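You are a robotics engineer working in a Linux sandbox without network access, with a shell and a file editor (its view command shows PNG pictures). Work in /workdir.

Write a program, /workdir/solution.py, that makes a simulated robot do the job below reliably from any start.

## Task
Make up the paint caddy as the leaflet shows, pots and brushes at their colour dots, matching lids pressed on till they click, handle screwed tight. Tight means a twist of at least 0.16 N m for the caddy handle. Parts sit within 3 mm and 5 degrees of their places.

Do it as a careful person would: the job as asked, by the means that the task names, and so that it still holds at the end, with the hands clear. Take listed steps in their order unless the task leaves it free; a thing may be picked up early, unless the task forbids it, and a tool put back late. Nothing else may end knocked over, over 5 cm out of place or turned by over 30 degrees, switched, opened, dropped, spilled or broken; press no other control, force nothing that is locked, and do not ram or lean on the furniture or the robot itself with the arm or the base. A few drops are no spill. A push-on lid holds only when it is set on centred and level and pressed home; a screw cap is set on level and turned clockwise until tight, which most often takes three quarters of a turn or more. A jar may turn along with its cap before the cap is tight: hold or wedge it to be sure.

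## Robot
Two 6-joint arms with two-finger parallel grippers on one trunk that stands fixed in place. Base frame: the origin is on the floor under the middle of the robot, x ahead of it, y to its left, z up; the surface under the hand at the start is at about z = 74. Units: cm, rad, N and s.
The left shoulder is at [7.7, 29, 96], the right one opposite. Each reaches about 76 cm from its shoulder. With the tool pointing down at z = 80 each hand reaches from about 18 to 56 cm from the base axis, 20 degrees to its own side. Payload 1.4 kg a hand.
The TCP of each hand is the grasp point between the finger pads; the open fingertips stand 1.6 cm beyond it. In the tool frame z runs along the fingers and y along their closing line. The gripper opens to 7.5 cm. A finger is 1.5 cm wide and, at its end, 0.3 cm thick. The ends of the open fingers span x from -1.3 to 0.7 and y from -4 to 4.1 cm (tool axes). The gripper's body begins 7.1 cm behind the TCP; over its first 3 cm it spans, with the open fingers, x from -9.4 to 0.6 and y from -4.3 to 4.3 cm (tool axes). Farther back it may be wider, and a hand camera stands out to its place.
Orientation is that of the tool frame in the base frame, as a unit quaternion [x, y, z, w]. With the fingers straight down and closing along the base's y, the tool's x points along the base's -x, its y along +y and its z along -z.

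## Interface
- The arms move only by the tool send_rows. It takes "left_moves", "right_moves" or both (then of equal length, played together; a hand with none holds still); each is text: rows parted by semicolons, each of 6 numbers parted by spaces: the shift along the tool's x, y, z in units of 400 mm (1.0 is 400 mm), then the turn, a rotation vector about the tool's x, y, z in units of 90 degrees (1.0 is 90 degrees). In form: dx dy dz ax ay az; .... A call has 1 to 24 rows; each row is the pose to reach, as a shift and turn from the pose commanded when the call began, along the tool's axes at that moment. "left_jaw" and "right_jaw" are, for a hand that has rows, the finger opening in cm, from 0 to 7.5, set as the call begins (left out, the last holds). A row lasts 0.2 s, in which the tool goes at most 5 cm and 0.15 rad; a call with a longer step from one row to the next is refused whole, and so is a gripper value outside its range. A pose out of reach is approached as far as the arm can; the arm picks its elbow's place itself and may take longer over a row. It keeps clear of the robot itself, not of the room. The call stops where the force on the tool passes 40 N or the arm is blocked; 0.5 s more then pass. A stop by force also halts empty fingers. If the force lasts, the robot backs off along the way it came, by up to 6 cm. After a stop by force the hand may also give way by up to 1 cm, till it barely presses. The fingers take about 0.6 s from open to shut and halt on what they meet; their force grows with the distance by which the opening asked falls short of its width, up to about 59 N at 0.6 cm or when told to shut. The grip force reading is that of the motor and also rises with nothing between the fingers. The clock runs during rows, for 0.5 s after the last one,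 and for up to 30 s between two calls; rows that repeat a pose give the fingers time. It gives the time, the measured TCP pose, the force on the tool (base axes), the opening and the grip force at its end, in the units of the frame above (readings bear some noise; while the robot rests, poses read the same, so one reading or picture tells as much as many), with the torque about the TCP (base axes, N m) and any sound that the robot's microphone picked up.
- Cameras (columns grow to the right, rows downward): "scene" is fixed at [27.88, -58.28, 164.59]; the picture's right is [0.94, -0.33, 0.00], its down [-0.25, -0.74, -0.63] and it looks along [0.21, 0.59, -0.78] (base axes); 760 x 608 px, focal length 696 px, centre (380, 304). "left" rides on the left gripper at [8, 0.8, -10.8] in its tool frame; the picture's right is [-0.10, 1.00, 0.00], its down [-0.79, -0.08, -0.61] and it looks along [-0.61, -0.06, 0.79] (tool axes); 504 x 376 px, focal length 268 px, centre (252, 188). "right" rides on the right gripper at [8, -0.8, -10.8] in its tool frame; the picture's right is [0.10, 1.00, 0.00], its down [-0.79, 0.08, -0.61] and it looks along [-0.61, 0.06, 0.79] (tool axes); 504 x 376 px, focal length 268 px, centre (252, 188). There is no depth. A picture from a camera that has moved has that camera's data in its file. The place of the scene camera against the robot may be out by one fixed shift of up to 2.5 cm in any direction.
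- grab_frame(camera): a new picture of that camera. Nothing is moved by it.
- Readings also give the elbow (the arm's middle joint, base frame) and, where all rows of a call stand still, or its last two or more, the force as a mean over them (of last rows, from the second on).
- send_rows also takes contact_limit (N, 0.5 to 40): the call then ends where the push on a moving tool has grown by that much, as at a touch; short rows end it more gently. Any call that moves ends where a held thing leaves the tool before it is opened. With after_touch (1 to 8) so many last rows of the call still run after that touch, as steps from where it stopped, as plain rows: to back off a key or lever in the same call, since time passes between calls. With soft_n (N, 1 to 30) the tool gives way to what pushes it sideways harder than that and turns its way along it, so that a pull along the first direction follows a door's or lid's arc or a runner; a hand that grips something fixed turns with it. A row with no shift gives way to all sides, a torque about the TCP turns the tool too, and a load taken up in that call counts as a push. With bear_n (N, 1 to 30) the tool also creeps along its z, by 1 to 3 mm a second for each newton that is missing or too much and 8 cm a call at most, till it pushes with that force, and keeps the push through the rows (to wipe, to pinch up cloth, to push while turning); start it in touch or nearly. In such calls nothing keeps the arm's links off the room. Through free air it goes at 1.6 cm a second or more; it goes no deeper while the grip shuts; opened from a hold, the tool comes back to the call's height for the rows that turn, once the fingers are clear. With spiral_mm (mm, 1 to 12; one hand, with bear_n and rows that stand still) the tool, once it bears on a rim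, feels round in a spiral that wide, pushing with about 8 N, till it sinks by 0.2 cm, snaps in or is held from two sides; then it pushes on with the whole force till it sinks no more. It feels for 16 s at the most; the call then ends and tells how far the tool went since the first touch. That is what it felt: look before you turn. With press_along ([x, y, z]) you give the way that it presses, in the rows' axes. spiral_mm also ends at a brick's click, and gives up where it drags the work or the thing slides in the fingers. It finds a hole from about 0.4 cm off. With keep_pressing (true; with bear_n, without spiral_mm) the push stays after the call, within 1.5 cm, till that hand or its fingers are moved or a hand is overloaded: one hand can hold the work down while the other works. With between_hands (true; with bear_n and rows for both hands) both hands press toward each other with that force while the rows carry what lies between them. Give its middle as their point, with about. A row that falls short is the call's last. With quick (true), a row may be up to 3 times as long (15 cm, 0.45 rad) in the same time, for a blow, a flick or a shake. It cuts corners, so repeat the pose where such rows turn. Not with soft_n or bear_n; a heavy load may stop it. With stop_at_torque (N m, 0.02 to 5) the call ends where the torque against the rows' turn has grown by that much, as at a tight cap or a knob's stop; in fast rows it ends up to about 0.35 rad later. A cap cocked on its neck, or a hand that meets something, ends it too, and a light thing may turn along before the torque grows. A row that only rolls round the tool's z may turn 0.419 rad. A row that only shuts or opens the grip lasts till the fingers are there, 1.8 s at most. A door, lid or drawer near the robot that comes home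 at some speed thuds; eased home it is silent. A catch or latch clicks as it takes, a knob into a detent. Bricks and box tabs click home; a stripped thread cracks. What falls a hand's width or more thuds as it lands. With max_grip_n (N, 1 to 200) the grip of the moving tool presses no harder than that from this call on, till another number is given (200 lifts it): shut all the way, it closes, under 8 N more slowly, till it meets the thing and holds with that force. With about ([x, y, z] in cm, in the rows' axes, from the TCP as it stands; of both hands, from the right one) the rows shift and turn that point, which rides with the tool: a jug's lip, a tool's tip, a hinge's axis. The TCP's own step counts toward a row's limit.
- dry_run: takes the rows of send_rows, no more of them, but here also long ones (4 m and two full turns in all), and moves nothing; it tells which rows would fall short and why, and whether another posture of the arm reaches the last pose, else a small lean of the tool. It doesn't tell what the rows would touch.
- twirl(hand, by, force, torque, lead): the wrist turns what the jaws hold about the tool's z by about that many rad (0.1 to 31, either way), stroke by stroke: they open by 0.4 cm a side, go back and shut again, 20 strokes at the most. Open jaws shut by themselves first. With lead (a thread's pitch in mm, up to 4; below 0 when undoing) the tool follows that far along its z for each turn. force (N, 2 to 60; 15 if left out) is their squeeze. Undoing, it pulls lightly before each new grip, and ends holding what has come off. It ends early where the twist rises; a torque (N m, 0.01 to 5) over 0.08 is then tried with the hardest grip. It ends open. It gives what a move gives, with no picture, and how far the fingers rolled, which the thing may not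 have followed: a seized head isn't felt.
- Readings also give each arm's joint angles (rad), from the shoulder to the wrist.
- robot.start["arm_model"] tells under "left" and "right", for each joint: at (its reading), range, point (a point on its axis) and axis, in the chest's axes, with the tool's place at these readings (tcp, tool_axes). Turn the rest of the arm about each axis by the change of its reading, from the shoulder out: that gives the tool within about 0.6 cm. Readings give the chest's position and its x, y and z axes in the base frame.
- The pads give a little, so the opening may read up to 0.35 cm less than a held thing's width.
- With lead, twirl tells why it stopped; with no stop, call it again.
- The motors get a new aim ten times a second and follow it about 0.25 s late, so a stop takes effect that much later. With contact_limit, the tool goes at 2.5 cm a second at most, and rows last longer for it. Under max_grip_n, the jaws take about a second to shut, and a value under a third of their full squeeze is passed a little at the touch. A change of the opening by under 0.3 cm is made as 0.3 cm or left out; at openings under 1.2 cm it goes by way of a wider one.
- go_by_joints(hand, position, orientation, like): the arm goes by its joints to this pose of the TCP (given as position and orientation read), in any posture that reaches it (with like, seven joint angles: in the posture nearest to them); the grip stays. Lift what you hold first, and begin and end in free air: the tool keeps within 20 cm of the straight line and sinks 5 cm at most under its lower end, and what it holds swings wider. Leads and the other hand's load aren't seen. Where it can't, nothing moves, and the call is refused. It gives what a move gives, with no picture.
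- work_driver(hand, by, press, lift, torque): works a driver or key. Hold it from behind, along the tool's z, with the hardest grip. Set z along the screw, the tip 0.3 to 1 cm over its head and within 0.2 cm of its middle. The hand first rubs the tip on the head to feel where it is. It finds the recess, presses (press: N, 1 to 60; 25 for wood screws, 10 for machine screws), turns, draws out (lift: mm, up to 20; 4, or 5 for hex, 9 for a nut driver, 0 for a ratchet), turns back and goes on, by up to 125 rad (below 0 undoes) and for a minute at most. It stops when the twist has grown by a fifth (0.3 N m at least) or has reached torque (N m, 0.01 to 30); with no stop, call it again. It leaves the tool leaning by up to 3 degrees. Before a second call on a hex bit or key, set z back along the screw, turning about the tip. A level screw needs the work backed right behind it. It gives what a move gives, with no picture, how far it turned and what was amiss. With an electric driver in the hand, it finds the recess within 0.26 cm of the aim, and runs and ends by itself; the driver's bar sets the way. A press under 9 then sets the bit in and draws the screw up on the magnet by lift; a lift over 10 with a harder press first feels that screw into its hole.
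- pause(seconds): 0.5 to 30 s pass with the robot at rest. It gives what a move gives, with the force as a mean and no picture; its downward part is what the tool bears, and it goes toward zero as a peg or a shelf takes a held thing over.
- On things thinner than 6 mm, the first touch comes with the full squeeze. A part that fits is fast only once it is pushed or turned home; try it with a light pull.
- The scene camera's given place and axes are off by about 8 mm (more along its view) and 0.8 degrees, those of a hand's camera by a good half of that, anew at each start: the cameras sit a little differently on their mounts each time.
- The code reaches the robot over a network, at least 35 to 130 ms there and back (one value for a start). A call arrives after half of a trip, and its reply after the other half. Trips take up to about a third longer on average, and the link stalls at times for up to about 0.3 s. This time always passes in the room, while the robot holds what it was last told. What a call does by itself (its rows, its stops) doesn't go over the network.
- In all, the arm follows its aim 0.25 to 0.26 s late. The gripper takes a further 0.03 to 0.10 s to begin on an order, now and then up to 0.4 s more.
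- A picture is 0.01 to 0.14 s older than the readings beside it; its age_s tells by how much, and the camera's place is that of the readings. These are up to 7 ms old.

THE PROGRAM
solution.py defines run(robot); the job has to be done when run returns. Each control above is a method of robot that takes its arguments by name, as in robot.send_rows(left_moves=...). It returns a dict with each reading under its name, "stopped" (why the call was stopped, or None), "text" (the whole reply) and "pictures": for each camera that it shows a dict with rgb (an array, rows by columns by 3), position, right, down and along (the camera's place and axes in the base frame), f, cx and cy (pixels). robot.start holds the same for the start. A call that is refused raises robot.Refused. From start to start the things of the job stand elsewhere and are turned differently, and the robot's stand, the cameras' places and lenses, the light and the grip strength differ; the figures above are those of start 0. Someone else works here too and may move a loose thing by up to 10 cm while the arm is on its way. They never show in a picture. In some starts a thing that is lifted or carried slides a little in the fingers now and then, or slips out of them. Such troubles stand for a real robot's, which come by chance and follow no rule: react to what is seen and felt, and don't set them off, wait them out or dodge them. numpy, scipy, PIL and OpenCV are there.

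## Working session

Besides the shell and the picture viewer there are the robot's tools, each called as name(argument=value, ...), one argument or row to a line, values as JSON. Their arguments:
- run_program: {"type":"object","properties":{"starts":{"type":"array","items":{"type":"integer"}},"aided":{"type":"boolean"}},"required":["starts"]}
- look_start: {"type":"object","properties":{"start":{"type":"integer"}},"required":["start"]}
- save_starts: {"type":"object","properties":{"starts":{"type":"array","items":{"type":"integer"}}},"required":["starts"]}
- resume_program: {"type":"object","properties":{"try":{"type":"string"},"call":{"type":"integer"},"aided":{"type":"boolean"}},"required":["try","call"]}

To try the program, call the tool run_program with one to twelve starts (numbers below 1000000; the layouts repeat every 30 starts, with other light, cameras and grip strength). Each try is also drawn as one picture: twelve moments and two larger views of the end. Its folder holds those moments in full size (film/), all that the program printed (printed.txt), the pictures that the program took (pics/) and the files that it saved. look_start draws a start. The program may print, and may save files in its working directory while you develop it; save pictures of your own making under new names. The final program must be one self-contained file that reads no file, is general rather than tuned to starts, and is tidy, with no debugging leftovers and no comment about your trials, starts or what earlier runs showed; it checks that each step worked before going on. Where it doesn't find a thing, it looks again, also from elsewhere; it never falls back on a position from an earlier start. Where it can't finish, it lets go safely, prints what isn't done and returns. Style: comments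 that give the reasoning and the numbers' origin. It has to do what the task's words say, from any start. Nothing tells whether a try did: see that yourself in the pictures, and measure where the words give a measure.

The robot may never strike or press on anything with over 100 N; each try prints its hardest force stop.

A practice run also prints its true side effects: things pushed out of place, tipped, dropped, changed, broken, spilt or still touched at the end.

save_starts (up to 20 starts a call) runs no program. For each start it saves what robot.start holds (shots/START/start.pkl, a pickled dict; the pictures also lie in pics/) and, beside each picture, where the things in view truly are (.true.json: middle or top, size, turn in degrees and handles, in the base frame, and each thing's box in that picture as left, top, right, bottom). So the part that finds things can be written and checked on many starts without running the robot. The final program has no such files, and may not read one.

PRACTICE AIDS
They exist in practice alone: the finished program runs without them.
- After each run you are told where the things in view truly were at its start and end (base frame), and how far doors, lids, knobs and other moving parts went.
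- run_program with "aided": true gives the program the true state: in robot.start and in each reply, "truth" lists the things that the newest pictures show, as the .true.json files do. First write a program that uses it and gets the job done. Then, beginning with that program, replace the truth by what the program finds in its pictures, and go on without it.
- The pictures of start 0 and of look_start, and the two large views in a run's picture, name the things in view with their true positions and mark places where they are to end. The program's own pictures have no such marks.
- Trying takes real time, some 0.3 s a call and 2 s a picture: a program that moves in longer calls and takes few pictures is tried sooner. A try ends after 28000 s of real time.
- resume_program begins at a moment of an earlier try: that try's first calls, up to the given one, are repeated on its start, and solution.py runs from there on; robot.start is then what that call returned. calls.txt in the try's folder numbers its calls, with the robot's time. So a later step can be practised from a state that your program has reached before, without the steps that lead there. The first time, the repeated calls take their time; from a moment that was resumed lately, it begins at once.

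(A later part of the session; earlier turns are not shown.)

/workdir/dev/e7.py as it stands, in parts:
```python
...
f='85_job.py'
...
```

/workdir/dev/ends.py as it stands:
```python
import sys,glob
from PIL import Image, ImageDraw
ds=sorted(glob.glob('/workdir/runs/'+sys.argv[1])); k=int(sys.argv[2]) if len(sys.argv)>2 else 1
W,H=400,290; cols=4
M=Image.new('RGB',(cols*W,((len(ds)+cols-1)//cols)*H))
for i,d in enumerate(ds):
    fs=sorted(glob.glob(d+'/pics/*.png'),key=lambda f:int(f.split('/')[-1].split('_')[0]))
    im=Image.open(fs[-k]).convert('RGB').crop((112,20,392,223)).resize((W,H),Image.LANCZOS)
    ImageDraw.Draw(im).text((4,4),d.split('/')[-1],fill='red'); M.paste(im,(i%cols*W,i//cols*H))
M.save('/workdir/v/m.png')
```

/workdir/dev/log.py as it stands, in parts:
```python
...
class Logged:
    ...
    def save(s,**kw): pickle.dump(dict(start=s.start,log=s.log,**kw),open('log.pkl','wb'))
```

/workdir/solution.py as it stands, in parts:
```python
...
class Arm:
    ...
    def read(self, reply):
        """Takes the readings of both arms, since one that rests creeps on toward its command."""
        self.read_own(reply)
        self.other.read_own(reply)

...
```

View /workdir/v/m.png

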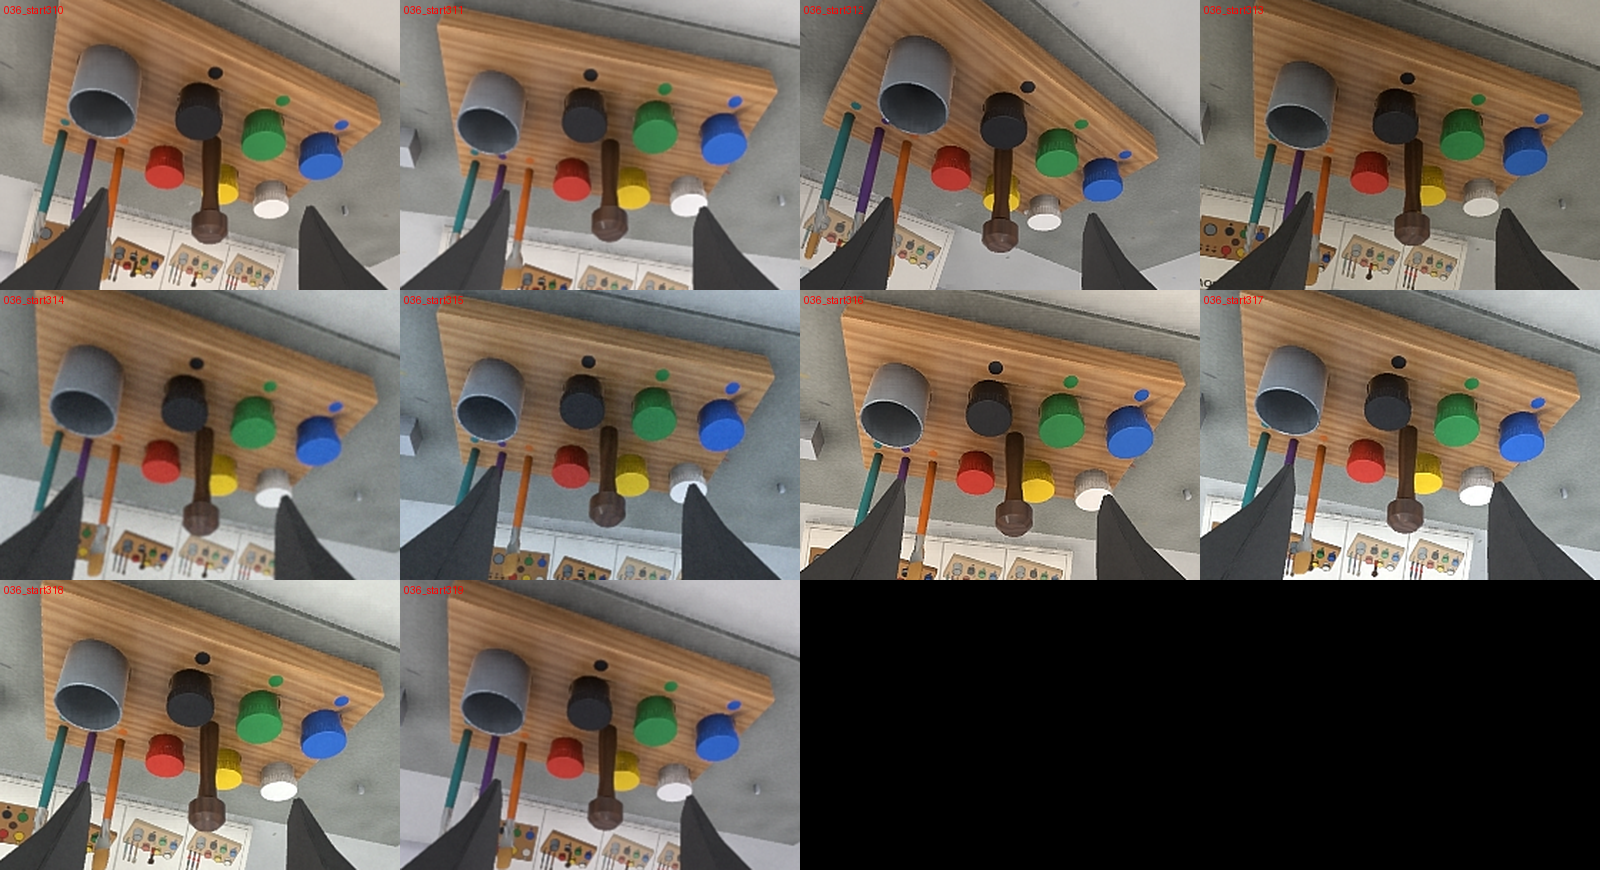

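run_program(
  starts=[320,321,322,323,324,325,326,327,328,329],
  aided=false,
)

```text
start 320: the program ran to its end; ended at 1507 s after 854 calls; force stops 0; side effects: none; picture: runs/037_start320/film.png
truly, at the start (base frame, cm): white paint pot middle [53.4, 35.8, 77.0], turned 101.0 degrees; yellow paint pot middle [44.1, 27.1, 77.0], turned -33.0 degrees; red paint pot middle [39.4, 48.0, 75.8], turned -94.0 degrees; blue paint pot middle [54.7, 30.0, 77.0], turned -90.0 degrees; green paint pot middle [30.7, 21.9, 76.1], turned -122.0 degrees; black paint pot middle [57.0, 56.7, 75.8], turned -4.0 degrees; orange paintbrush middle [61.2, -16.0, 83.3], turned -90.0 degrees; purple paintbrush middle [61.2, -12.0, 83.3], turned -90.0 degrees; teal paintbrush middle [61.2, -20.0, 83.3], turned -90.0 degrees; rinse beaker middle [70.0, -27.8, 78.2], turned 49.0 degrees; white pot lid middle [47.6, -16.2, 75.4], turned 177.0 degrees; yellow pot lid middle [55.4, -10.5, 75.4], turned -159.0 degrees; red pot lid middle [28.2, -15.9, 74.5], turned -14.0 degrees; blue pot lid middle [51.9, -29.3, 75.4], turned -70.0 degrees; green pot lid middle [31.3, -6.1, 74.5], turned -171.0 degrees; black pot lid middle [54.2, -20.0, 75.4], turned -90.0 degrees
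truly, at the end (base frame, cm): white paint pot middle [59.0, 19.7, 78.4], turned 77.0 degrees; yellow paint pot middle [58.9, 13.4, 78.4], turned -46.0 degrees; red paint pot middle [58.9, 7.0, 78.4], turned 160.0 degrees; blue paint pot middle [50.5, 19.8, 78.4], turned -103.0 degrees; green paint pot middle [50.6, 13.4, 78.4], turned -100.0 degrees; black paint pot middle [50.6, 7.1, 78.4], turned -45.0 degrees; orange paintbrush middle [60.0, 2.4, 84.0], turned -50.0 degrees; purple paintbrush middle [60.0, -0.4, 84.0], turned -36.0 degrees; teal paintbrush middle [60.0, -3.2, 84.0], turned -29.0 degrees; rinse beaker middle [51.1, -0.6, 79.6], turned 90.0 degrees; white pot lid middle [59.0, 19.7, 80.5], turned -143.0 degrees; yellow pot lid middle [58.9, 13.4, 80.5], turned -163.0 degrees; red pot lid middle [58.9, 7.0, 80.5], turned 28.0 degrees; blue pot lid middle [50.5, 19.8, 80.5], turned -26.0 degrees; green pot lid middle [50.6, 13.4, 80.5], turned -138.0 degrees; black pot lid middle [50.6, 7.1, 80.5], turned -62.0 degrees
the caddy is not seen where it was
The caddy is made up.

start 321: the program ran to its end; ended at 1324 s after 767 calls; force stops 0; side effects: none; picture: runs/037_start321/film.png
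truly, at the start (base frame, cm): white paint pot middle [51.8, 35.1, 77.0], turned 85.0 degrees; yellow paint pot middle [38.5, 21.4, 76.1], turned 20.0 degrees; red paint pot middle [38.1, 46.3, 76.1], turned 134.0 degrees; blue paint pot middle [54.7, 30.0, 77.0], turned -90.0 degrees; green paint pot middle [35.1, 33.0, 76.1], turned 153.0 degrees; black paint pot middle [50.2, 45.0, 77.0], turned -138.0 degrees; orange paintbrush middle [61.2, -16.0, 83.3], turned -90.0 degrees; purple paintbrush middle [61.2, -12.0, 83.3], turned -90.0 degrees; teal paintbrush middle [61.2, -20.0, 83.3], turned -90.0 degrees; rinse beaker middle [71.7, -24.4, 78.2], turned -39.0 degrees; white pot lid middle [46.7, -20.0, 75.4], turned -90.0 degrees; yellow pot lid middle [54.2, -12.0, 75.4], turned -90.0 degrees; red pot lid middle [32.9, -16.2, 74.5], turned -152.0 degrees; blue pot lid middle [55.9, -31.5, 75.4], turned 83.0 degrees; green pot lid middle [38.7, -8.4, 74.5], turned -128.0 degrees; black pot lid middle [54.2, -20.0, 75.4], turned -90.0 degrees
truly, at the end (base frame, cm): white paint pot middle [58.9, 19.8, 78.4], turned 95.0 degrees; yellow paint pot middle [59.0, 13.3, 78.4], turned 12.0 degrees; red paint pot middle [59.0, 7.0, 78.4], turned 73.0 degrees; blue paint pot middle [50.5, 19.9, 78.4], turned -105.0 degrees; green paint pot middle [50.6, 13.4, 78.4], turned 124.0 degrees; black paint pot middle [50.6, 7.1, 78.4], turned 169.0 degrees; orange paintbrush middle [60.0, 2.4, 84.0], turned -53.0 degrees; purple paintbrush middle [60.0, -0.4, 84.0], turned -43.0 degrees; teal paintbrush middle [60.0, -3.2, 84.0], turned -18.0 degrees; rinse beaker middle [51.2, -0.7, 79.6], turned -37.0 degrees; white pot lid middle [58.9, 19.8, 80.5], turned -52.0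 degrees; yellow pot lid middle [59.0, 13.3, 80.5], turned -70.0 degrees; red pot lid middle [59.0, 7.0, 80.5], turned -110.0 degrees; blue pot lid middle [50.5, 19.9, 80.5], turned 140.0 degrees; green pot lid middle [50.6, 13.4, 80.5], turned -98.0 degrees; black pot lid middle [50.6, 7.1, 80.5], turned -61.0 degrees
The caddy is made up.

start 322: the program ran to its end; ended at 1353 s after 771 calls; force stops 0; side effects: none; picture: runs/037_start322/film.png
truly, at the start (base frame, cm): white paint pot middle [55.0, 30.3, 77.0], turned -5.0 degrees; yellow paint pot middle [47.3, 23.7, 77.0], turned 40.0 degrees; red paint pot middle [42.0, 40.0, 76.5], turned 33.0 degrees; blue paint pot middle [54.7, 25.0, 77.0], turned -90.0 degrees; green paint pot middle [46.7, 33.0, 77.0], turned -90.0 degrees; black paint pot middle [51.2, 40.1, 77.0], turned 89.0 degrees; orange paintbrush middle [61.2, -21.0, 83.3], turned -90.0 degrees; purple paintbrush middle [61.2, -17.0, 83.3], turned -90.0 degrees; teal paintbrush middle [61.2, -25.0, 83.3], turned -90.0 degrees; rinse beaker middle [68.1, -32.3, 78.2], turned 21.0 degrees; white pot lid middle [44.6, -26.6, 75.4], turned 113.0 degrees; yellow pot lid middle [54.2, -17.0, 75.4], turned -90.0 degrees; red pot lid middle [44.8, -36.0, 75.4], turned -101.0 degrees; blue pot lid middle [52.4, -37.7, 75.4], turned -115.0 degrees; green pot lid middle [43.1, -18.7, 75.2], turned -90.0 degrees; black pot lid middle [53.3, -22.8, 75.4], turned -111.0 degrees
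truly, at the end (base frame, cm): white paint pot middle [58.9, 14.9, 78.4], turned -82.0 degrees; yellow paint pot middle [58.9, 8.4, 78.4], turned 26.0 degrees; red paint pot middle [59.0, 2.1, 78.4], turned 25.0 degrees; blue paint pot middle [50.6, 14.9, 78.4], turned -105.0 degrees; green paint pot middle [50.6, 8.3, 78.4], turned -123.0 degrees; black paint pot middle [50.6, 2.0, 78.4], turned 44.0 degrees; orange paintbrush middle [60.0, -2.6, 84.0], turned -49.0 degrees; purple paintbrush middle [60.0, -5.4, 84.0], turned -36.0 degrees; teal paintbrush middle [60.0, -8.2, 84.0], turned -16.0 degrees; rinse beaker middle [51.2, -5.6, 79.6], turned 35.0 degrees; white pot lid middle [58.9, 14.9, 80.5], turned 150.0 degrees; yellow pot lid middle [58.9, 8.4, 80.5], turned -92.0 degrees; red pot lid middle [59.0, 2.1, 80.5], turned -73.0 degrees; blue pot lid middle [50.6, 14.9, 80.5], turned -57.0 degrees; green pot lid middle [50.6, 8.3, 80.5], turned -95.0 degrees; black pot lid middle [50.6, 2.0, 80.5], turned -87.0 degrees
The caddy is made up.

start 323: the program ran to its end; ended at 1319 s after 771 calls; force stops 0; side effects: none; picture: runs/037_start323/film.png
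truly, at the start (base frame, cm): white paint pot middle [54.7, 38.0, 77.0], turned -90.0 degrees; red paint pot middle [37.2, 43.5, 76.1], turned 68.0 degrees; blue paint pot middle [48.6, 31.9, 77.0], turned -83.0 degrees; green paint pot middle [46.7, 38.0, 77.0], turned -90.0 degrees; black paint pot middle [55.7, 49.8, 77.0], turned -108.0 degrees; orange paintbrush middle [61.2, -16.0, 83.3], turned -90.0 degrees; purple paintbrush middle [61.2, -12.0, 83.3], turned -90.0 degrees; teal paintbrush middle [61.2, -20.0, 83.3], turned -90.0 degrees; rinse beaker middle [71.0, -22.8, 78.2], turned 18.0 degrees; white pot lid middle [29.4, -16.5, 74.5], turned 37.0 degrees; yellow pot lid middle [54.2, -10.6, 75.4], turned 57.0 degrees; red pot lid middle [46.5, -35.5, 75.3], turned 43.0 degrees; blue pot lid middle [55.4, -35.6, 75.2], turned 153.0 degrees; green pot lid middle [32.3, -7.2, 74.5], turned -153.0 degrees; black pot lid middle [50.9, -18.5, 75.4], turned -93.0 degrees; caddy handle middle [61.7, 34.0, 80.2], turned -90.0 degrees
truly, at the end (base frame, cm): white paint pot middle [58.9, 19.8, 78.4], turned -102.0 degrees; yellow paint pot middle [58.9, 13.4, 78.4], turned 80.0 degrees; red paint pot middle [59.0, 7.1, 78.4], turned 10.0 degrees; blue paint pot middle [50.5, 19.9, 78.4], turned -101.0 degrees; green paint pot middle [50.6, 13.4, 78.4], turned -122.0 degrees; black paint pot middle [50.5, 7.1, 78.4], turned -159.0 degrees; orange paintbrush middle [60.0, 2.5, 84.0], turned -52.0 degrees; purple paintbrush middle [59.9, -0.4, 84.0], turned -39.0 degrees; teal paintbrush middle [59.9, -3.2, 84.0], turned -21.0 degrees; rinse beaker middle [51.1, -0.6, 79.6], turned 10.0 degrees; white pot lid middle [58.9, 19.8, 80.5], turned 94.0 degrees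; yellow pot lid middle [58.9, 13.4, 80.5], turned 65.0 degrees; red pot lid middle [59.0, 7.1, 80.5], turned 164.0 degrees; blue pot lid middle [50.5, 19.9, 80.5], turned -88.0 degrees; green pot lid middle [50.6, 13.4, 80.5], turned -114.0 degrees; black pot lid middle [50.5, 7.1, 80.5], turned -63.0 degrees
The caddy is made up.

start 324: the program ran to its end; ended at 1316 s after 780 calls; force stops 0; side effects: none; picture: runs/037_start324/film.png
truly, at the start (base frame, cm): white paint pot middle [48.9, 38.3, 77.0], turned -7.0 degrees; yellow paint pot middle [45.7, 26.5, 77.0], turned -101.0 degrees; red paint pot middle [37.9, 42.5, 76.1], turned -17.0 degrees; blue paint pot middle [52.4, 32.0, 77.0], turned -100.0 degrees; green paint pot middle [28.7, 27.9, 76.1], turned 68.0 degrees; black paint pot middle [52.8, 49.4, 77.0], turned -148.0 degrees; orange paintbrush middle [61.2, -16.0, 83.3], turned -90.0 degrees; purple paintbrush middle [61.2, -12.0, 83.3], turned -90.0 degrees; teal paintbrush middle [61.2, -20.0, 83.3], turned -90.0 degrees; rinse beaker middle [68.5, -34.3, 78.2], turned -113.0 degrees; white pot lid middle [46.7, -20.0, 75.4], turned -90.0 degrees; yellow pot lid middle [54.2, -12.0, 75.4], turned -90.0 degrees; red pot lid middle [45.7, -31.9, 75.4], turned -83.0 degrees; blue pot lid middle [52.4, -27.4, 75.4], turned 112.0 degrees; green pot lid middle [38.2, -8.7, 74.5], turned -160.0 degrees; black pot lid middle [54.2, -20.0, 75.4], turned -90.0 degrees
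truly, at the end (base frame, cm): white paint pot middle [59.0, 19.8, 78.4], turned -26.0 degrees; yellow paint pot middle [59.0, 13.3, 78.4], turned -113.0 degrees; red paint pot middle [58.9, 7.1, 78.4], turned -59.0 degrees; blue paint pot middle [50.5, 19.9, 78.4], turned -119.0 degrees; green paint pot middle [50.6, 13.3, 78.4], turned 101.0 degrees; black paint pot middle [50.5, 7.1, 78.4], turned 161.0 degrees; orange paintbrush middle [59.9, 2.4, 84.0], turned -54.0 degrees; purple paintbrush middle [59.9, -0.4, 84.0], turned -33.0 degrees; teal paintbrush middle [60.0, -3.2, 84.0], turned -14.0 degrees; rinse beaker middle [51.2, -0.7, 79.6], turned -77.0 degrees; white pot lid middle [59.0, 19.8, 80.5], turned -55.0 degrees; yellow pot lid middle [59.0, 13.3, 80.5], turned -64.0 degrees; red pot lid middle [58.9, 7.1, 80.5], turned -40.0 degrees; blue pot lid middle [50.5, 19.9, 80.5], turned 162.0 degrees; green pot lid middle [50.6, 13.3, 80.5], turned -129.0 degrees; black pot lid middle [50.5, 7.1, 80.5], turned -58.0 degrees
The caddy is made up.

start 325: the program ran to its end; ended at 1412 s after 816 calls; force stops 0; side effects: none; picture: runs/037_start325/film.png
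truly, at the start (base frame, cm): white paint pot middle [54.7, 43.0, 77.0], turned -90.0 degrees; yellow paint pot middle [46.7, 35.0, 77.0], turned -90.0 degrees; red paint pot middle [27.8, 43.8, 76.1], turned 102.0 degrees; blue paint pot middle [54.7, 35.0, 77.0], turned -90.0 degrees; green paint pot middle [46.7, 43.0, 77.0], turned -90.0 degrees; black paint pot middle [48.6, 56.8, 77.0], turned -180.0 degrees; orange paintbrush middle [61.2, -11.0, 83.3], turned -90.0 degrees; purple paintbrush middle [61.2, -7.0, 83.3], turned -90.0 degrees; teal paintbrush middle [61.2, -15.0, 83.3], turned -90.0 degrees; rinse beaker middle [62.2, -20.5, 78.2], turned 41.0 degrees; white pot lid middle [45.9, -17.8, 75.4], turned -122.0 degrees; yellow pot lid middle [53.4, -7.9, 75.4], turned -145.0 degrees; red pot lid middle [46.3, -25.4, 75.4], turned 110.0 degrees; blue pot lid middle [55.1, -28.5, 75.4], turned -163.0 degrees; green pot lid middle [45.7, -10.3, 75.4], turned 103.0 degrees; black pot lid middle [54.2, -15.0, 75.4], turned -90.0 degrees
truly, at the end (base frame, cm): white paint pot middle [59.0, 24.6, 78.4], turned -108.0 degrees; yellow paint pot middle [59.0, 18.2, 78.4], turned -104.0 degrees; red paint pot middle [58.9, 11.9, 78.4], turned 8.0 degrees; blue paint pot middle [50.7, 24.6, 78.4], turned -101.0 degrees; green paint pot middle [50.7, 18.2, 78.4], turned -124.0 degrees; black paint pot middle [50.7, 11.9, 78.4], turned 123.0 degrees; orange paintbrush middle [60.0, 7.2, 84.0], turned -41.0 degrees; purple paintbrush middle [60.0, 4.4, 84.0], turned -31.0 degrees; teal paintbrush middle [60.0, 1.6, 84.0], turned -31.0 degrees; rinse beaker middle [51.2, 4.2, 79.6], turned 37.0 degrees; white pot lid middle [59.0, 24.6, 80.5], turned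 -69.0 degrees; yellow pot lid middle [59.0, 18.2, 80.5], turned -117.0 degrees; red pot lid middle [58.9, 11.9, 80.5], turned 162.0 degrees; blue pot lid middle [50.7, 24.6, 80.5], turned -58.0 degrees; green pot lid middle [50.7, 18.2, 80.5], turned 139.0 degrees; black pot lid middle [50.7, 11.9, 80.5], turned -57.0 degrees
the left arm was stopped: stopped in row 7 (left hand): the held thing left the tool; the commanded pose is now the measured one
The caddy is made up.

start 326: the program ran to its end; ended at 1424 s after 810 calls; force stops 0; side effects: none; picture: runs/037_start326/film.png
truly, at the start (base frame, cm): white paint pot middle [54.7, 38.0, 77.0], turned -90.0 degrees; yellow paint pot middle [35.6, 24.2, 76.1], turned -25.0 degrees; red paint pot middle [38.9, 48.2, 75.8], turned 95.0 degrees; blue paint pot middle [50.5, 29.2, 77.0], turned 60.0 degrees; green paint pot middle [37.5, 35.3, 76.1], turned 82.0 degrees; black paint pot middle [55.9, 50.8, 77.0], turned 68.0 degrees; orange paintbrush middle [61.2, -16.0, 83.3], turned -90.0 degrees; purple paintbrush middle [61.2, -12.0, 83.3], turned -90.0 degrees; teal paintbrush middle [61.2, -20.0, 83.3], turned -90.0 degrees; rinse beaker middle [64.8, -31.0, 78.2], turned -144.0 degrees; white pot lid middle [29.1, -10.5, 74.5], turned -27.0 degrees; yellow pot lid middle [54.7, -9.3, 75.4], turned 99.0 degrees; red pot lid middle [39.3, -30.2, 74.5], turned 166.0 degrees; blue pot lid middle [55.1, -28.7, 75.4], turned -91.0 degrees; green pot lid middle [37.6, -13.5, 74.5], turned 106.0 degrees; black pot lid middle [51.6, -18.5, 75.4], turned 101.0 degrees
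truly, at the end (base frame, cm): white paint pot middle [59.0, 19.8, 78.4], turned -110.0 degrees; yellow paint pot middle [58.8, 13.4, 78.4], turned -30.0 degrees; red paint pot middle [59.0, 7.1, 78.4], turned 162.0 degrees; blue paint pot middle [50.5, 19.8, 78.4], turned 46.0 degrees; green paint pot middle [50.6, 13.3, 78.4], turned 57.0 degrees; black paint pot middle [50.5, 7.1, 78.4], turned -36.0 degrees; orange paintbrush middle [60.0, 2.4, 84.0], turned -51.0 degrees; purple paintbrush middle [60.0, -0.4, 84.0], turned -42.0 degrees; teal paintbrush middle [60.0, -3.2, 84.0], turned -23.0 degrees; rinse beaker middle [51.1, -0.7, 79.6], turned -116.0 degrees; white pot lid middle [59.0, 19.8, 80.5], turned 22.0 degrees; yellow pot lid middle [58.8, 13.4, 80.5], turned 128.0 degrees; red pot lid middle [59.0, 7.1, 80.5], turned -154.0 degrees; blue pot lid middle [50.5, 19.8, 80.5], turned -52.0 degrees; green pot lid middle [50.6, 13.3, 80.5], turned 145.0 degrees; black pot lid middle [50.5, 7.1, 80.5], turned 122.0 degrees
the caddy is not seen where it was
The caddy is made up.

start 327: the program ran to its end; ended at 1502 s after 885 calls; force stops 0; side effects: none; picture: runs/037_start327/film.png
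truly, at the start (base frame, cm): white paint pot middle [52.2, 39.8, 77.0], turned -140.0 degrees; yellow paint pot middle [43.9, 32.8, 77.0], turned 122.0 degrees; red paint pot middle [39.6, 49.9, 75.8], turned 92.0 degrees; blue paint pot middle [52.8, 28.1, 77.0], turned 89.0 degrees; green paint pot middle [34.9, 33.4, 76.1], turned 121.0 degrees; black paint pot middle [53.1, 57.7, 75.8], turned 2.0 degrees; orange paintbrush middle [61.2, -16.0, 83.3], turned -90.0 degrees; purple paintbrush middle [61.2, -12.0, 83.3], turned -90.0 degrees; teal paintbrush middle [61.2, -20.0, 83.3], turned -90.0 degrees; rinse beaker middle [61.1, -25.5, 78.2], turned -178.0 degrees; white pot lid middle [32.2, -18.6, 74.5], turned 140.0 degrees; yellow pot lid middle [54.2, -12.0, 75.4], turned -90.0 degrees; red pot lid middle [42.3, -27.1, 75.1], turned -82.0 degrees; blue pot lid middle [52.4, -31.4, 75.4], turned -64.0 degrees; green pot lid middle [36.3, -10.6, 74.5], turned -126.0 degrees; black pot lid middle [54.2, -20.0, 75.4], turned -90.0 degrees
truly, at the end (base frame, cm): white paint pot middle [59.0, 19.8, 78.4], turned -161.0 degrees; yellow paint pot middle [59.0, 13.4, 78.4], turned 95.0 degrees; red paint pot middle [59.0, 6.9, 78.4], turned 29.0 degrees; blue paint pot middle [50.6, 19.9, 78.4], turned 74.0 degrees; green paint pot middle [50.6, 13.4, 78.4], turned 96.0 degrees; black paint pot middle [50.6, 7.1, 78.4], turned -54.0 degrees; orange paintbrush middle [60.0, 2.4, 84.0], turned -54.0 degrees; purple paintbrush middle [60.0, -0.4, 84.0], turned -30.0 degrees; teal paintbrush middle [60.0, -3.1, 84.0], turned -32.0 degrees; rinse beaker middle [51.1, -0.7, 79.6], turned 174.0 degrees; white pot lid middle [59.0, 19.8, 80.5], turned -168.0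 degrees; yellow pot lid middle [59.0, 13.4, 80.5], turned -57.0 degrees; red pot lid middle [59.0, 6.9, 80.5], turned -35.0 degrees; blue pot lid middle [50.6, 19.9, 80.5], turned 9.0 degrees; green pot lid middle [50.6, 13.4, 80.5], turned -94.0 degrees; black pot lid middle [50.6, 7.1, 80.5], turned -61.0 degrees
the blue lid does not go over the neck of its pot
the right arm was stopped: stopped in row 7 (right hand): the held thing left the tool; the commanded pose is now the measured one
The caddy is made up.

start 328: the program ran to its end; ended at 1320 s after 776 calls; force stops 0; side effects: none; picture: runs/037_start328/film.png
truly, at the start (base frame, cm): white paint pot middle [53.6, 32.3, 77.0], turned -175.0 degrees; yellow paint pot middle [44.9, 23.3, 77.0], turned -13.0 degrees; red paint pot middle [45.3, 38.5, 77.0], turned 122.0 degrees; blue paint pot middle [54.7, 25.0, 77.0], turned -90.0 degrees; green paint pot middle [44.2, 29.1, 77.0], turned -11.0 degrees; black paint pot middle [51.3, 46.2, 77.0], turned -96.0 degrees; orange paintbrush middle [61.2, -21.0, 83.3], turned -90.0 degrees; purple paintbrush middle [61.2, -17.0, 83.3], turned -90.0 degrees; teal paintbrush middle [61.2, -25.0, 83.3], turned -90.0 degrees; rinse beaker middle [65.4, -37.9, 78.2], turned 55.0 degrees; white pot lid middle [42.9, -27.2, 75.2], turned 3.0 degrees; yellow pot lid middle [54.2, -17.0, 75.4], turned -90.0 degrees; red pot lid middle [42.1, -34.0, 75.0], turned 52.0 degrees; blue pot lid middle [49.3, -33.1, 75.4], turned -139.0 degrees; green pot lid middle [39.8, -2.9, 74.5], turned 82.0 degrees; black pot lid middle [49.2, -24.0, 75.4], turned -130.0 degrees
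truly, at the end (base frame, cm): white paint pot middle [59.0, 14.7, 78.4], turned 162.0 degrees; yellow paint pot middle [59.0, 8.4, 78.4], turned 17.0 degrees; red paint pot middle [59.0, 2.0, 78.4], turned 86.0 degrees; blue paint pot middle [50.5, 14.6, 78.4], turned -103.0 degrees; green paint pot middle [50.6, 8.3, 78.4], turned -32.0 degrees; black paint pot middle [50.7, 2.1, 78.4], turned -146.0 degrees; orange paintbrush middle [60.0, -2.7, 84.0], turned -50.0 degrees; purple paintbrush middle [60.0, -5.5, 84.0], turned -31.0 degrees; teal paintbrush middle [60.0, -8.3, 84.0], turned -12.0 degrees; rinse beaker middle [51.2, -5.7, 79.6], turned 92.0 degrees; white pot lid middle [59.0, 14.7, 80.5], turned 43.0 degrees; yellow pot lid middle [59.0, 8.4, 80.5], turned -87.0 degrees; red pot lid middle [59.0, 2.0, 80.5], turned 136.0 degrees; blue pot lid middle [50.5, 14.6, 80.5], turned -89.0 degrees; green pot lid middle [50.6, 8.3, 80.5], turned 104.0 degrees; black pot lid middle [50.7, 2.1, 80.5], turned -105.0 degrees
The caddy is made up.

start 329: the program ran to its end; ended at 1396 s after 808 calls; force stops 0; side effects: none; picture: runs/037_start329/film.png
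truly, at the start (base frame, cm): white paint pot middle [55.0, 45.1, 77.0], turned -85.0 degrees; yellow paint pot middle [34.0, 22.4, 76.1], turned 110.0 degrees; red paint pot middle [39.2, 59.3, 75.8], turned 85.0 degrees; blue paint pot middle [54.7, 40.0, 77.0], turned -90.0 degrees; green paint pot middle [44.6, 42.5, 77.0], turned 63.0 degrees; black paint pot middle [51.5, 50.4, 77.0], turned 170.0 degrees; orange paintbrush middle [61.2, -6.0, 83.3], turned -90.0 degrees; purple paintbrush middle [61.2, -2.0, 83.3], turned -90.0 degrees; teal paintbrush middle [61.2, -10.0, 83.3], turned -90.0 degrees; rinse beaker middle [62.0, -16.2, 78.2], turned 74.0 degrees; white pot lid middle [32.5, 0.5, 74.5], turned 19.0 degrees; yellow pot lid middle [52.6, -2.6, 75.4], turned -112.0 degrees; red pot lid middle [30.9, -18.2, 74.5], turned 134.0 degrees; blue pot lid middle [52.4, -18.4, 75.4], turned -54.0 degrees; green pot lid middle [46.7, -2.0, 75.4], turned -90.0 degrees; black pot lid middle [49.2, -9.5, 75.4], turned -32.0 degrees
truly, at the end (base frame, cm): white paint pot middle [58.7, 29.8, 78.4], turned -135.0 degrees; yellow paint pot middle [58.9, 23.5, 78.4], turned 113.0 degrees; red paint pot middle [58.9, 17.0, 78.4], turned 169.0 degrees; blue paint pot middle [50.5, 29.8, 78.4], turned -101.0 degrees; green paint pot middle [50.5, 23.5, 78.4], turned 36.0 degrees; black paint pot middle [50.5, 17.0, 78.4], turned 127.0 degrees; orange paintbrush middle [59.9, 12.5, 84.0], turned -53.0 degrees; purple paintbrush middle [59.9, 9.7, 84.0], turned -46.0 degrees; teal paintbrush middle [60.0, 6.9, 84.0], turned -44.0 degrees; rinse beaker middle [51.2, 9.4, 79.6], turned 60.0 degrees; white pot lid middle [58.7, 29.8, 80.5], turned 68.0 degrees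; yellow pot lid middle [58.9, 23.5, 80.5], turned -102.0 degrees; red pot lid middle [58.9, 17.0, 80.5], turned -170.0 degrees; blue pot lid middle [50.5, 29.8, 80.5], turned -14.0 degrees; green pot lid middle [50.5, 23.5, 80.5], turned -58.0 degrees; black pot lid middle [50.5, 17.0, 80.5], turned -12.0 degrees
the caddy is not seen where it was
The caddy is made up.
```

```bash
cd /workdir; python dev/ends.py '037*' 2; python - <<'E'
import glob
for d in sorted(glob.glob('/workdir/runs/03[567]_*')):
    L=[l.split() for l in open(d+'/calls.txt')]
    g=[(int(l[0]),float(l[1])) for l in L if l[3]=='grab_frame']
    gap=max(zip(g,g[1:]),key=lambda ab:ab[1][0]-ab[0][0])
    print(d[-3:],'screwing: %d calls %.0f s'%(gap[1][0]-gap[0][0],gap[1][1]-gap[0][1]),'| go_by_joints at',[l[0] for l in L if l[3]=='go_by_joints'])
E
cmp solution.py runs/037_start329/solution.py && echo same file
```

```text
300 screwing: 189 calls 310 s | go_by_joints at []
301 screwing: 154 calls 296 s | go_by_joints at []
302 screwing: 154 calls 302 s | go_by_joints at []
303 screwing: 188 calls 329 s | go_by_joints at ['324']
304 screwing: 155 calls 309 s | go_by_joints at []
305 screwing: 164 calls 298 s | go_by_joints at []
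306 screwing: 155 calls 294 s | go_by_joints at []
307 screwing: 157 calls 298 s | go_by_joints at []
308 screwing: 156 calls 296 s | go_by_joints at []
309 screwing: 155 calls 321 s | go_by_joints at []
310 screwing: 163 calls 321 s | go_by_joints at []
311 screwing: 155 calls 313 s | go_by_joints at []
312 screwing: 179 calls 313 s | go_by_joints at []
313 screwing: 188 calls 323 s | go_by_joints at []
314 screwing: 199 calls 336 s | go_by_joints at []
315 screwing: 154 calls 302 s | go_by_joints at ['593']
316 screwing: 155 calls 305 s | go_by_joints at []
317 screwing: 185 calls 327 s | go_by_joints at []
318 screwing: 154 calls 289 s | go_by_joints at []
319 screwing: 180 calls 348 s | go_by_joints at []
320 screwing: 170 calls 315 s | go_by_joints at []
321 screwing: 157 calls 301 s | go_by_joints at []
322 screwing: 155 calls 306 s | go_by_joints at []
323 screwing: 154 calls 285 s | go_by_joints at []
324 screwing: 155 calls 287 s | go_by_joints at []
325 screwing: 164 calls 316 s | go_by_joints at ['593']
326 screwing: 154 calls 295 s | go_by_joints at []
327 screwing: 199 calls 325 s | go_by_joints at ['623']
328 screwing: 155 calls 297 s | go_by_joints at []
329 screwing: 155 calls 305 s | go_by_joints at []
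same file
```

View /workdir/v/m.png

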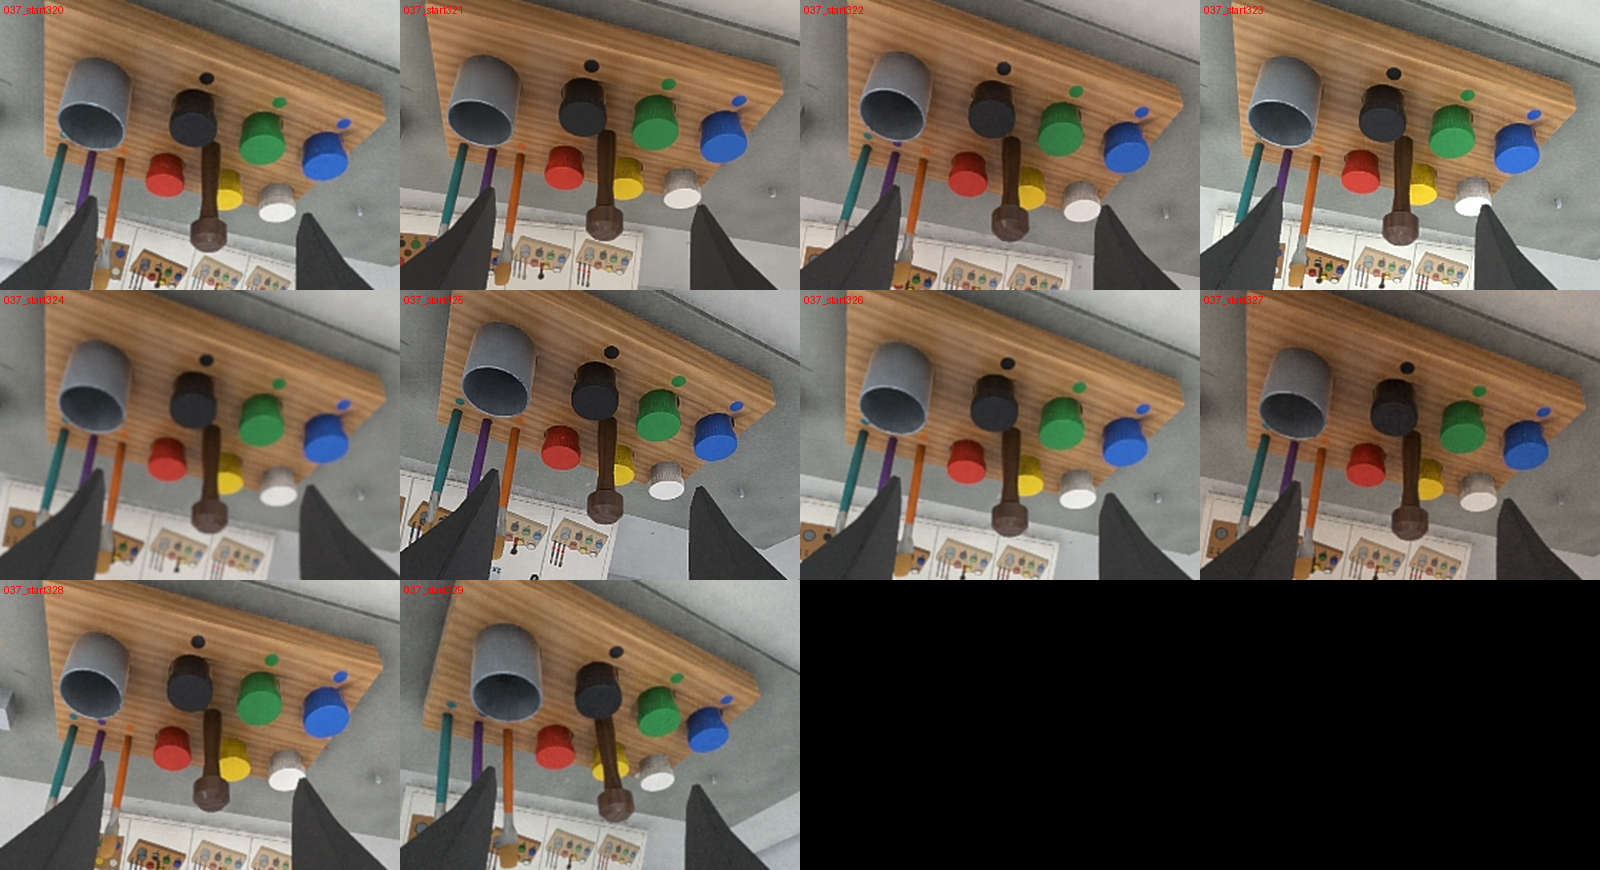

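```bash
cd /workdir; python - <<'E'
import glob
from PIL import Image, ImageDraw
W,H=330,246
rows=[('036_start315',593),('037_start325',593),('037_start327',623),('035_start303',324)]
M=Image.new('RGB',(5*W,len(rows)*H))
for r,(d,c) in enumerate(rows):
    L=[l.split() for l in open('runs/%s/calls.txt'%d)]
    g=[int(l[0]) for l in L if l[3]=='grab_frame']
    fs=sorted(glob.glob('runs/%s/pics/*.png'%d),key=lambda f:int(f.split('/')[-1].split('_')[0]))
    fs=fs[len(fs)-len(g):]
    k=sum(x<c for x in g)
    for j,i in enumerate(range(k-2,k+3)):
        im=Image.open(fs[i]).convert('RGB').resize((W,H),Image.LANCZOS)
        ImageDraw.Draw(im).text((4,4),'%s call %d %s'%(d[-3:],g[i],'before' if i<k else 'after'),fill='red'); M.paste(im,(j*W,r*H))
M.save('v/m.png')
E
```

```text
(no output)
```

View /workdir/v/m.png

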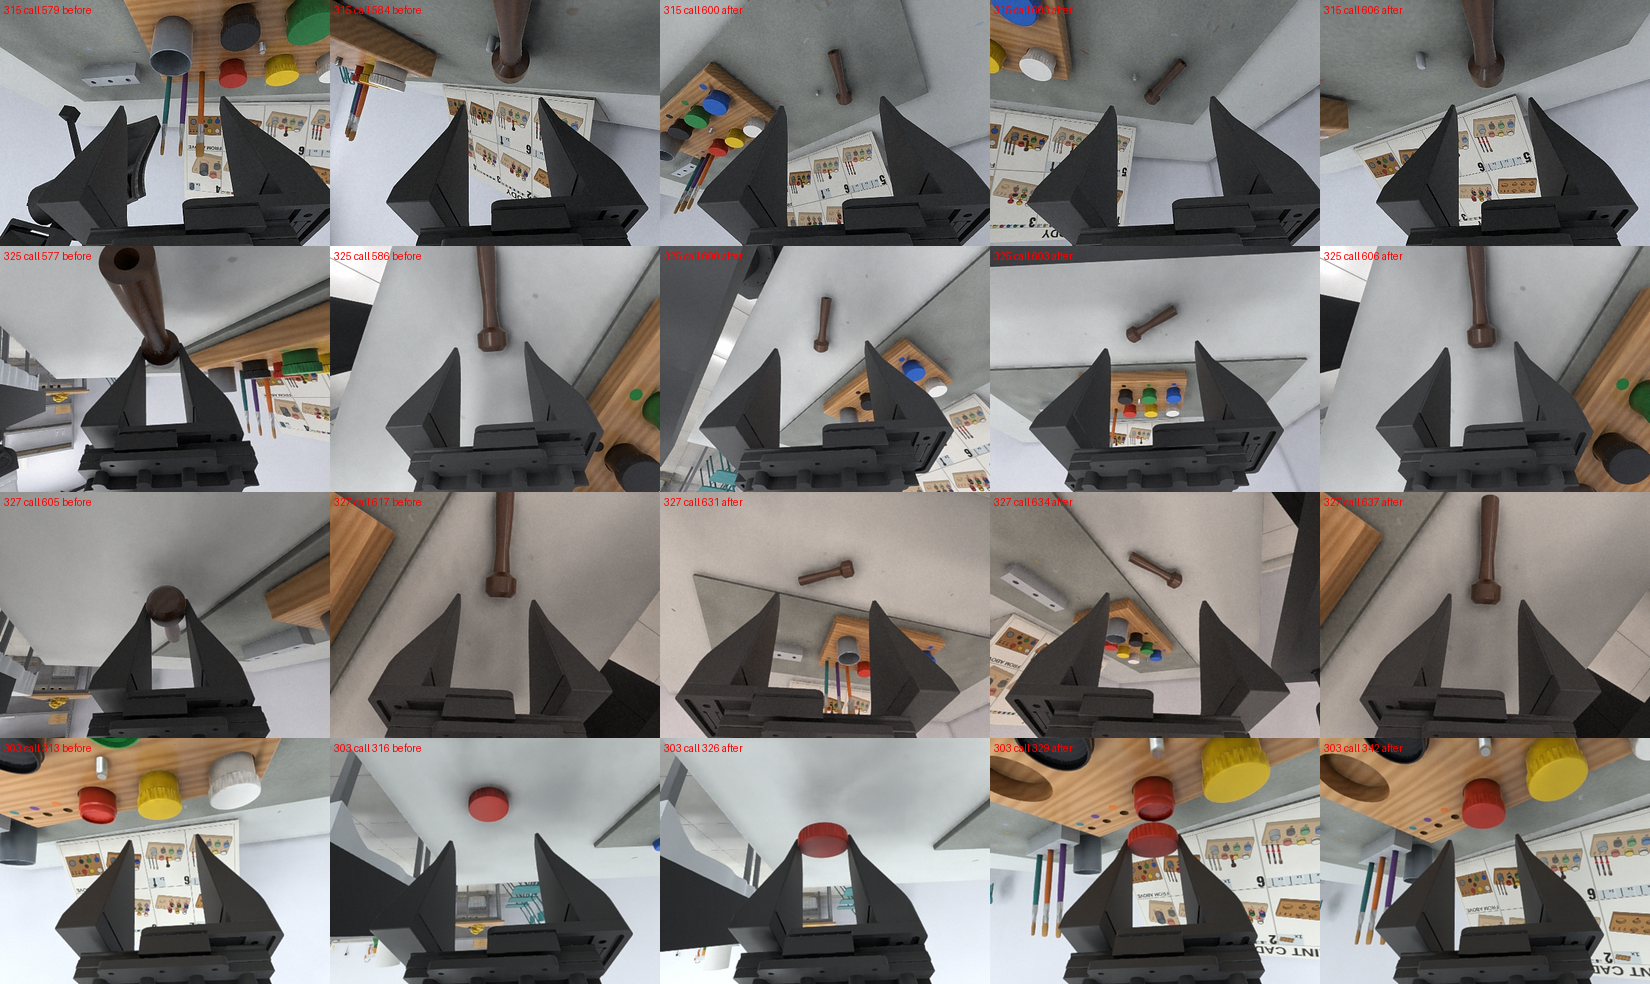

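```bash
cd /workdir; python - <<'E'
import ast,re,collections
s=open('solution.py').read(); t=ast.parse(s)
words=collections.Counter(re.findall(r'[A-Za-z_]\w*',s))
defs=[n.name for n in ast.walk(t) if isinstance(n,(ast.FunctionDef,ast.ClassDef))]
print('defs used once:',[d for d in defs if words[d]<2])
for f in [n for n in ast.walk(t) if isinstance(n,ast.FunctionDef)]:
    st={n.id for n in ast.walk(f) if isinstance(n,ast.Name) and isinstance(n.ctx,ast.Store)}|{a.arg for a in f.args.args}
    ld={n.id for n in ast.walk(f) if isinstance(n,ast.Name) and isinstance(n.ctx,ast.Load)}
    u=st-ld-{'_','self','cls'}
    if u: print('unused in',f.name,u)
st={n.attr for n in ast.walk(t) if isinstance(n,ast.Attribute) and isinstance(n.ctx,ast.Store)}
ld={n.attr for n in ast.walk(t) if isinstance(n,ast.Attribute) and isinstance(n.ctx,ast.Load)}
print('attrs never read:',st-ld)
top={n.id for b in t.body if isinstance(b,ast.Assign) for n in ast.walk(b) if isinstance(n,ast.Name) and isinstance(n.ctx,ast.Store)}
print('globals unused:',[g for g in top if words[g]<2])
print('io:',re.findall(r'open\(|pickle|np\.load|truth|imread|DEBUG|time\.sleep',s))
print([l.strip() for l in s.split('\n') if 'print(' in l])
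E
cmp solution.py runs/035_start300/solution.py && echo same file as tried
```

```text
defs used once: ['run']
attrs never read: set()
globals unused: []
io: []
['print(why)', 'print(why)', 'print(why)', 'print(why)', "print('Not in place: ' + ', '.join(undone) if undone else 'The caddy is made up.')"]
same file as tried
```

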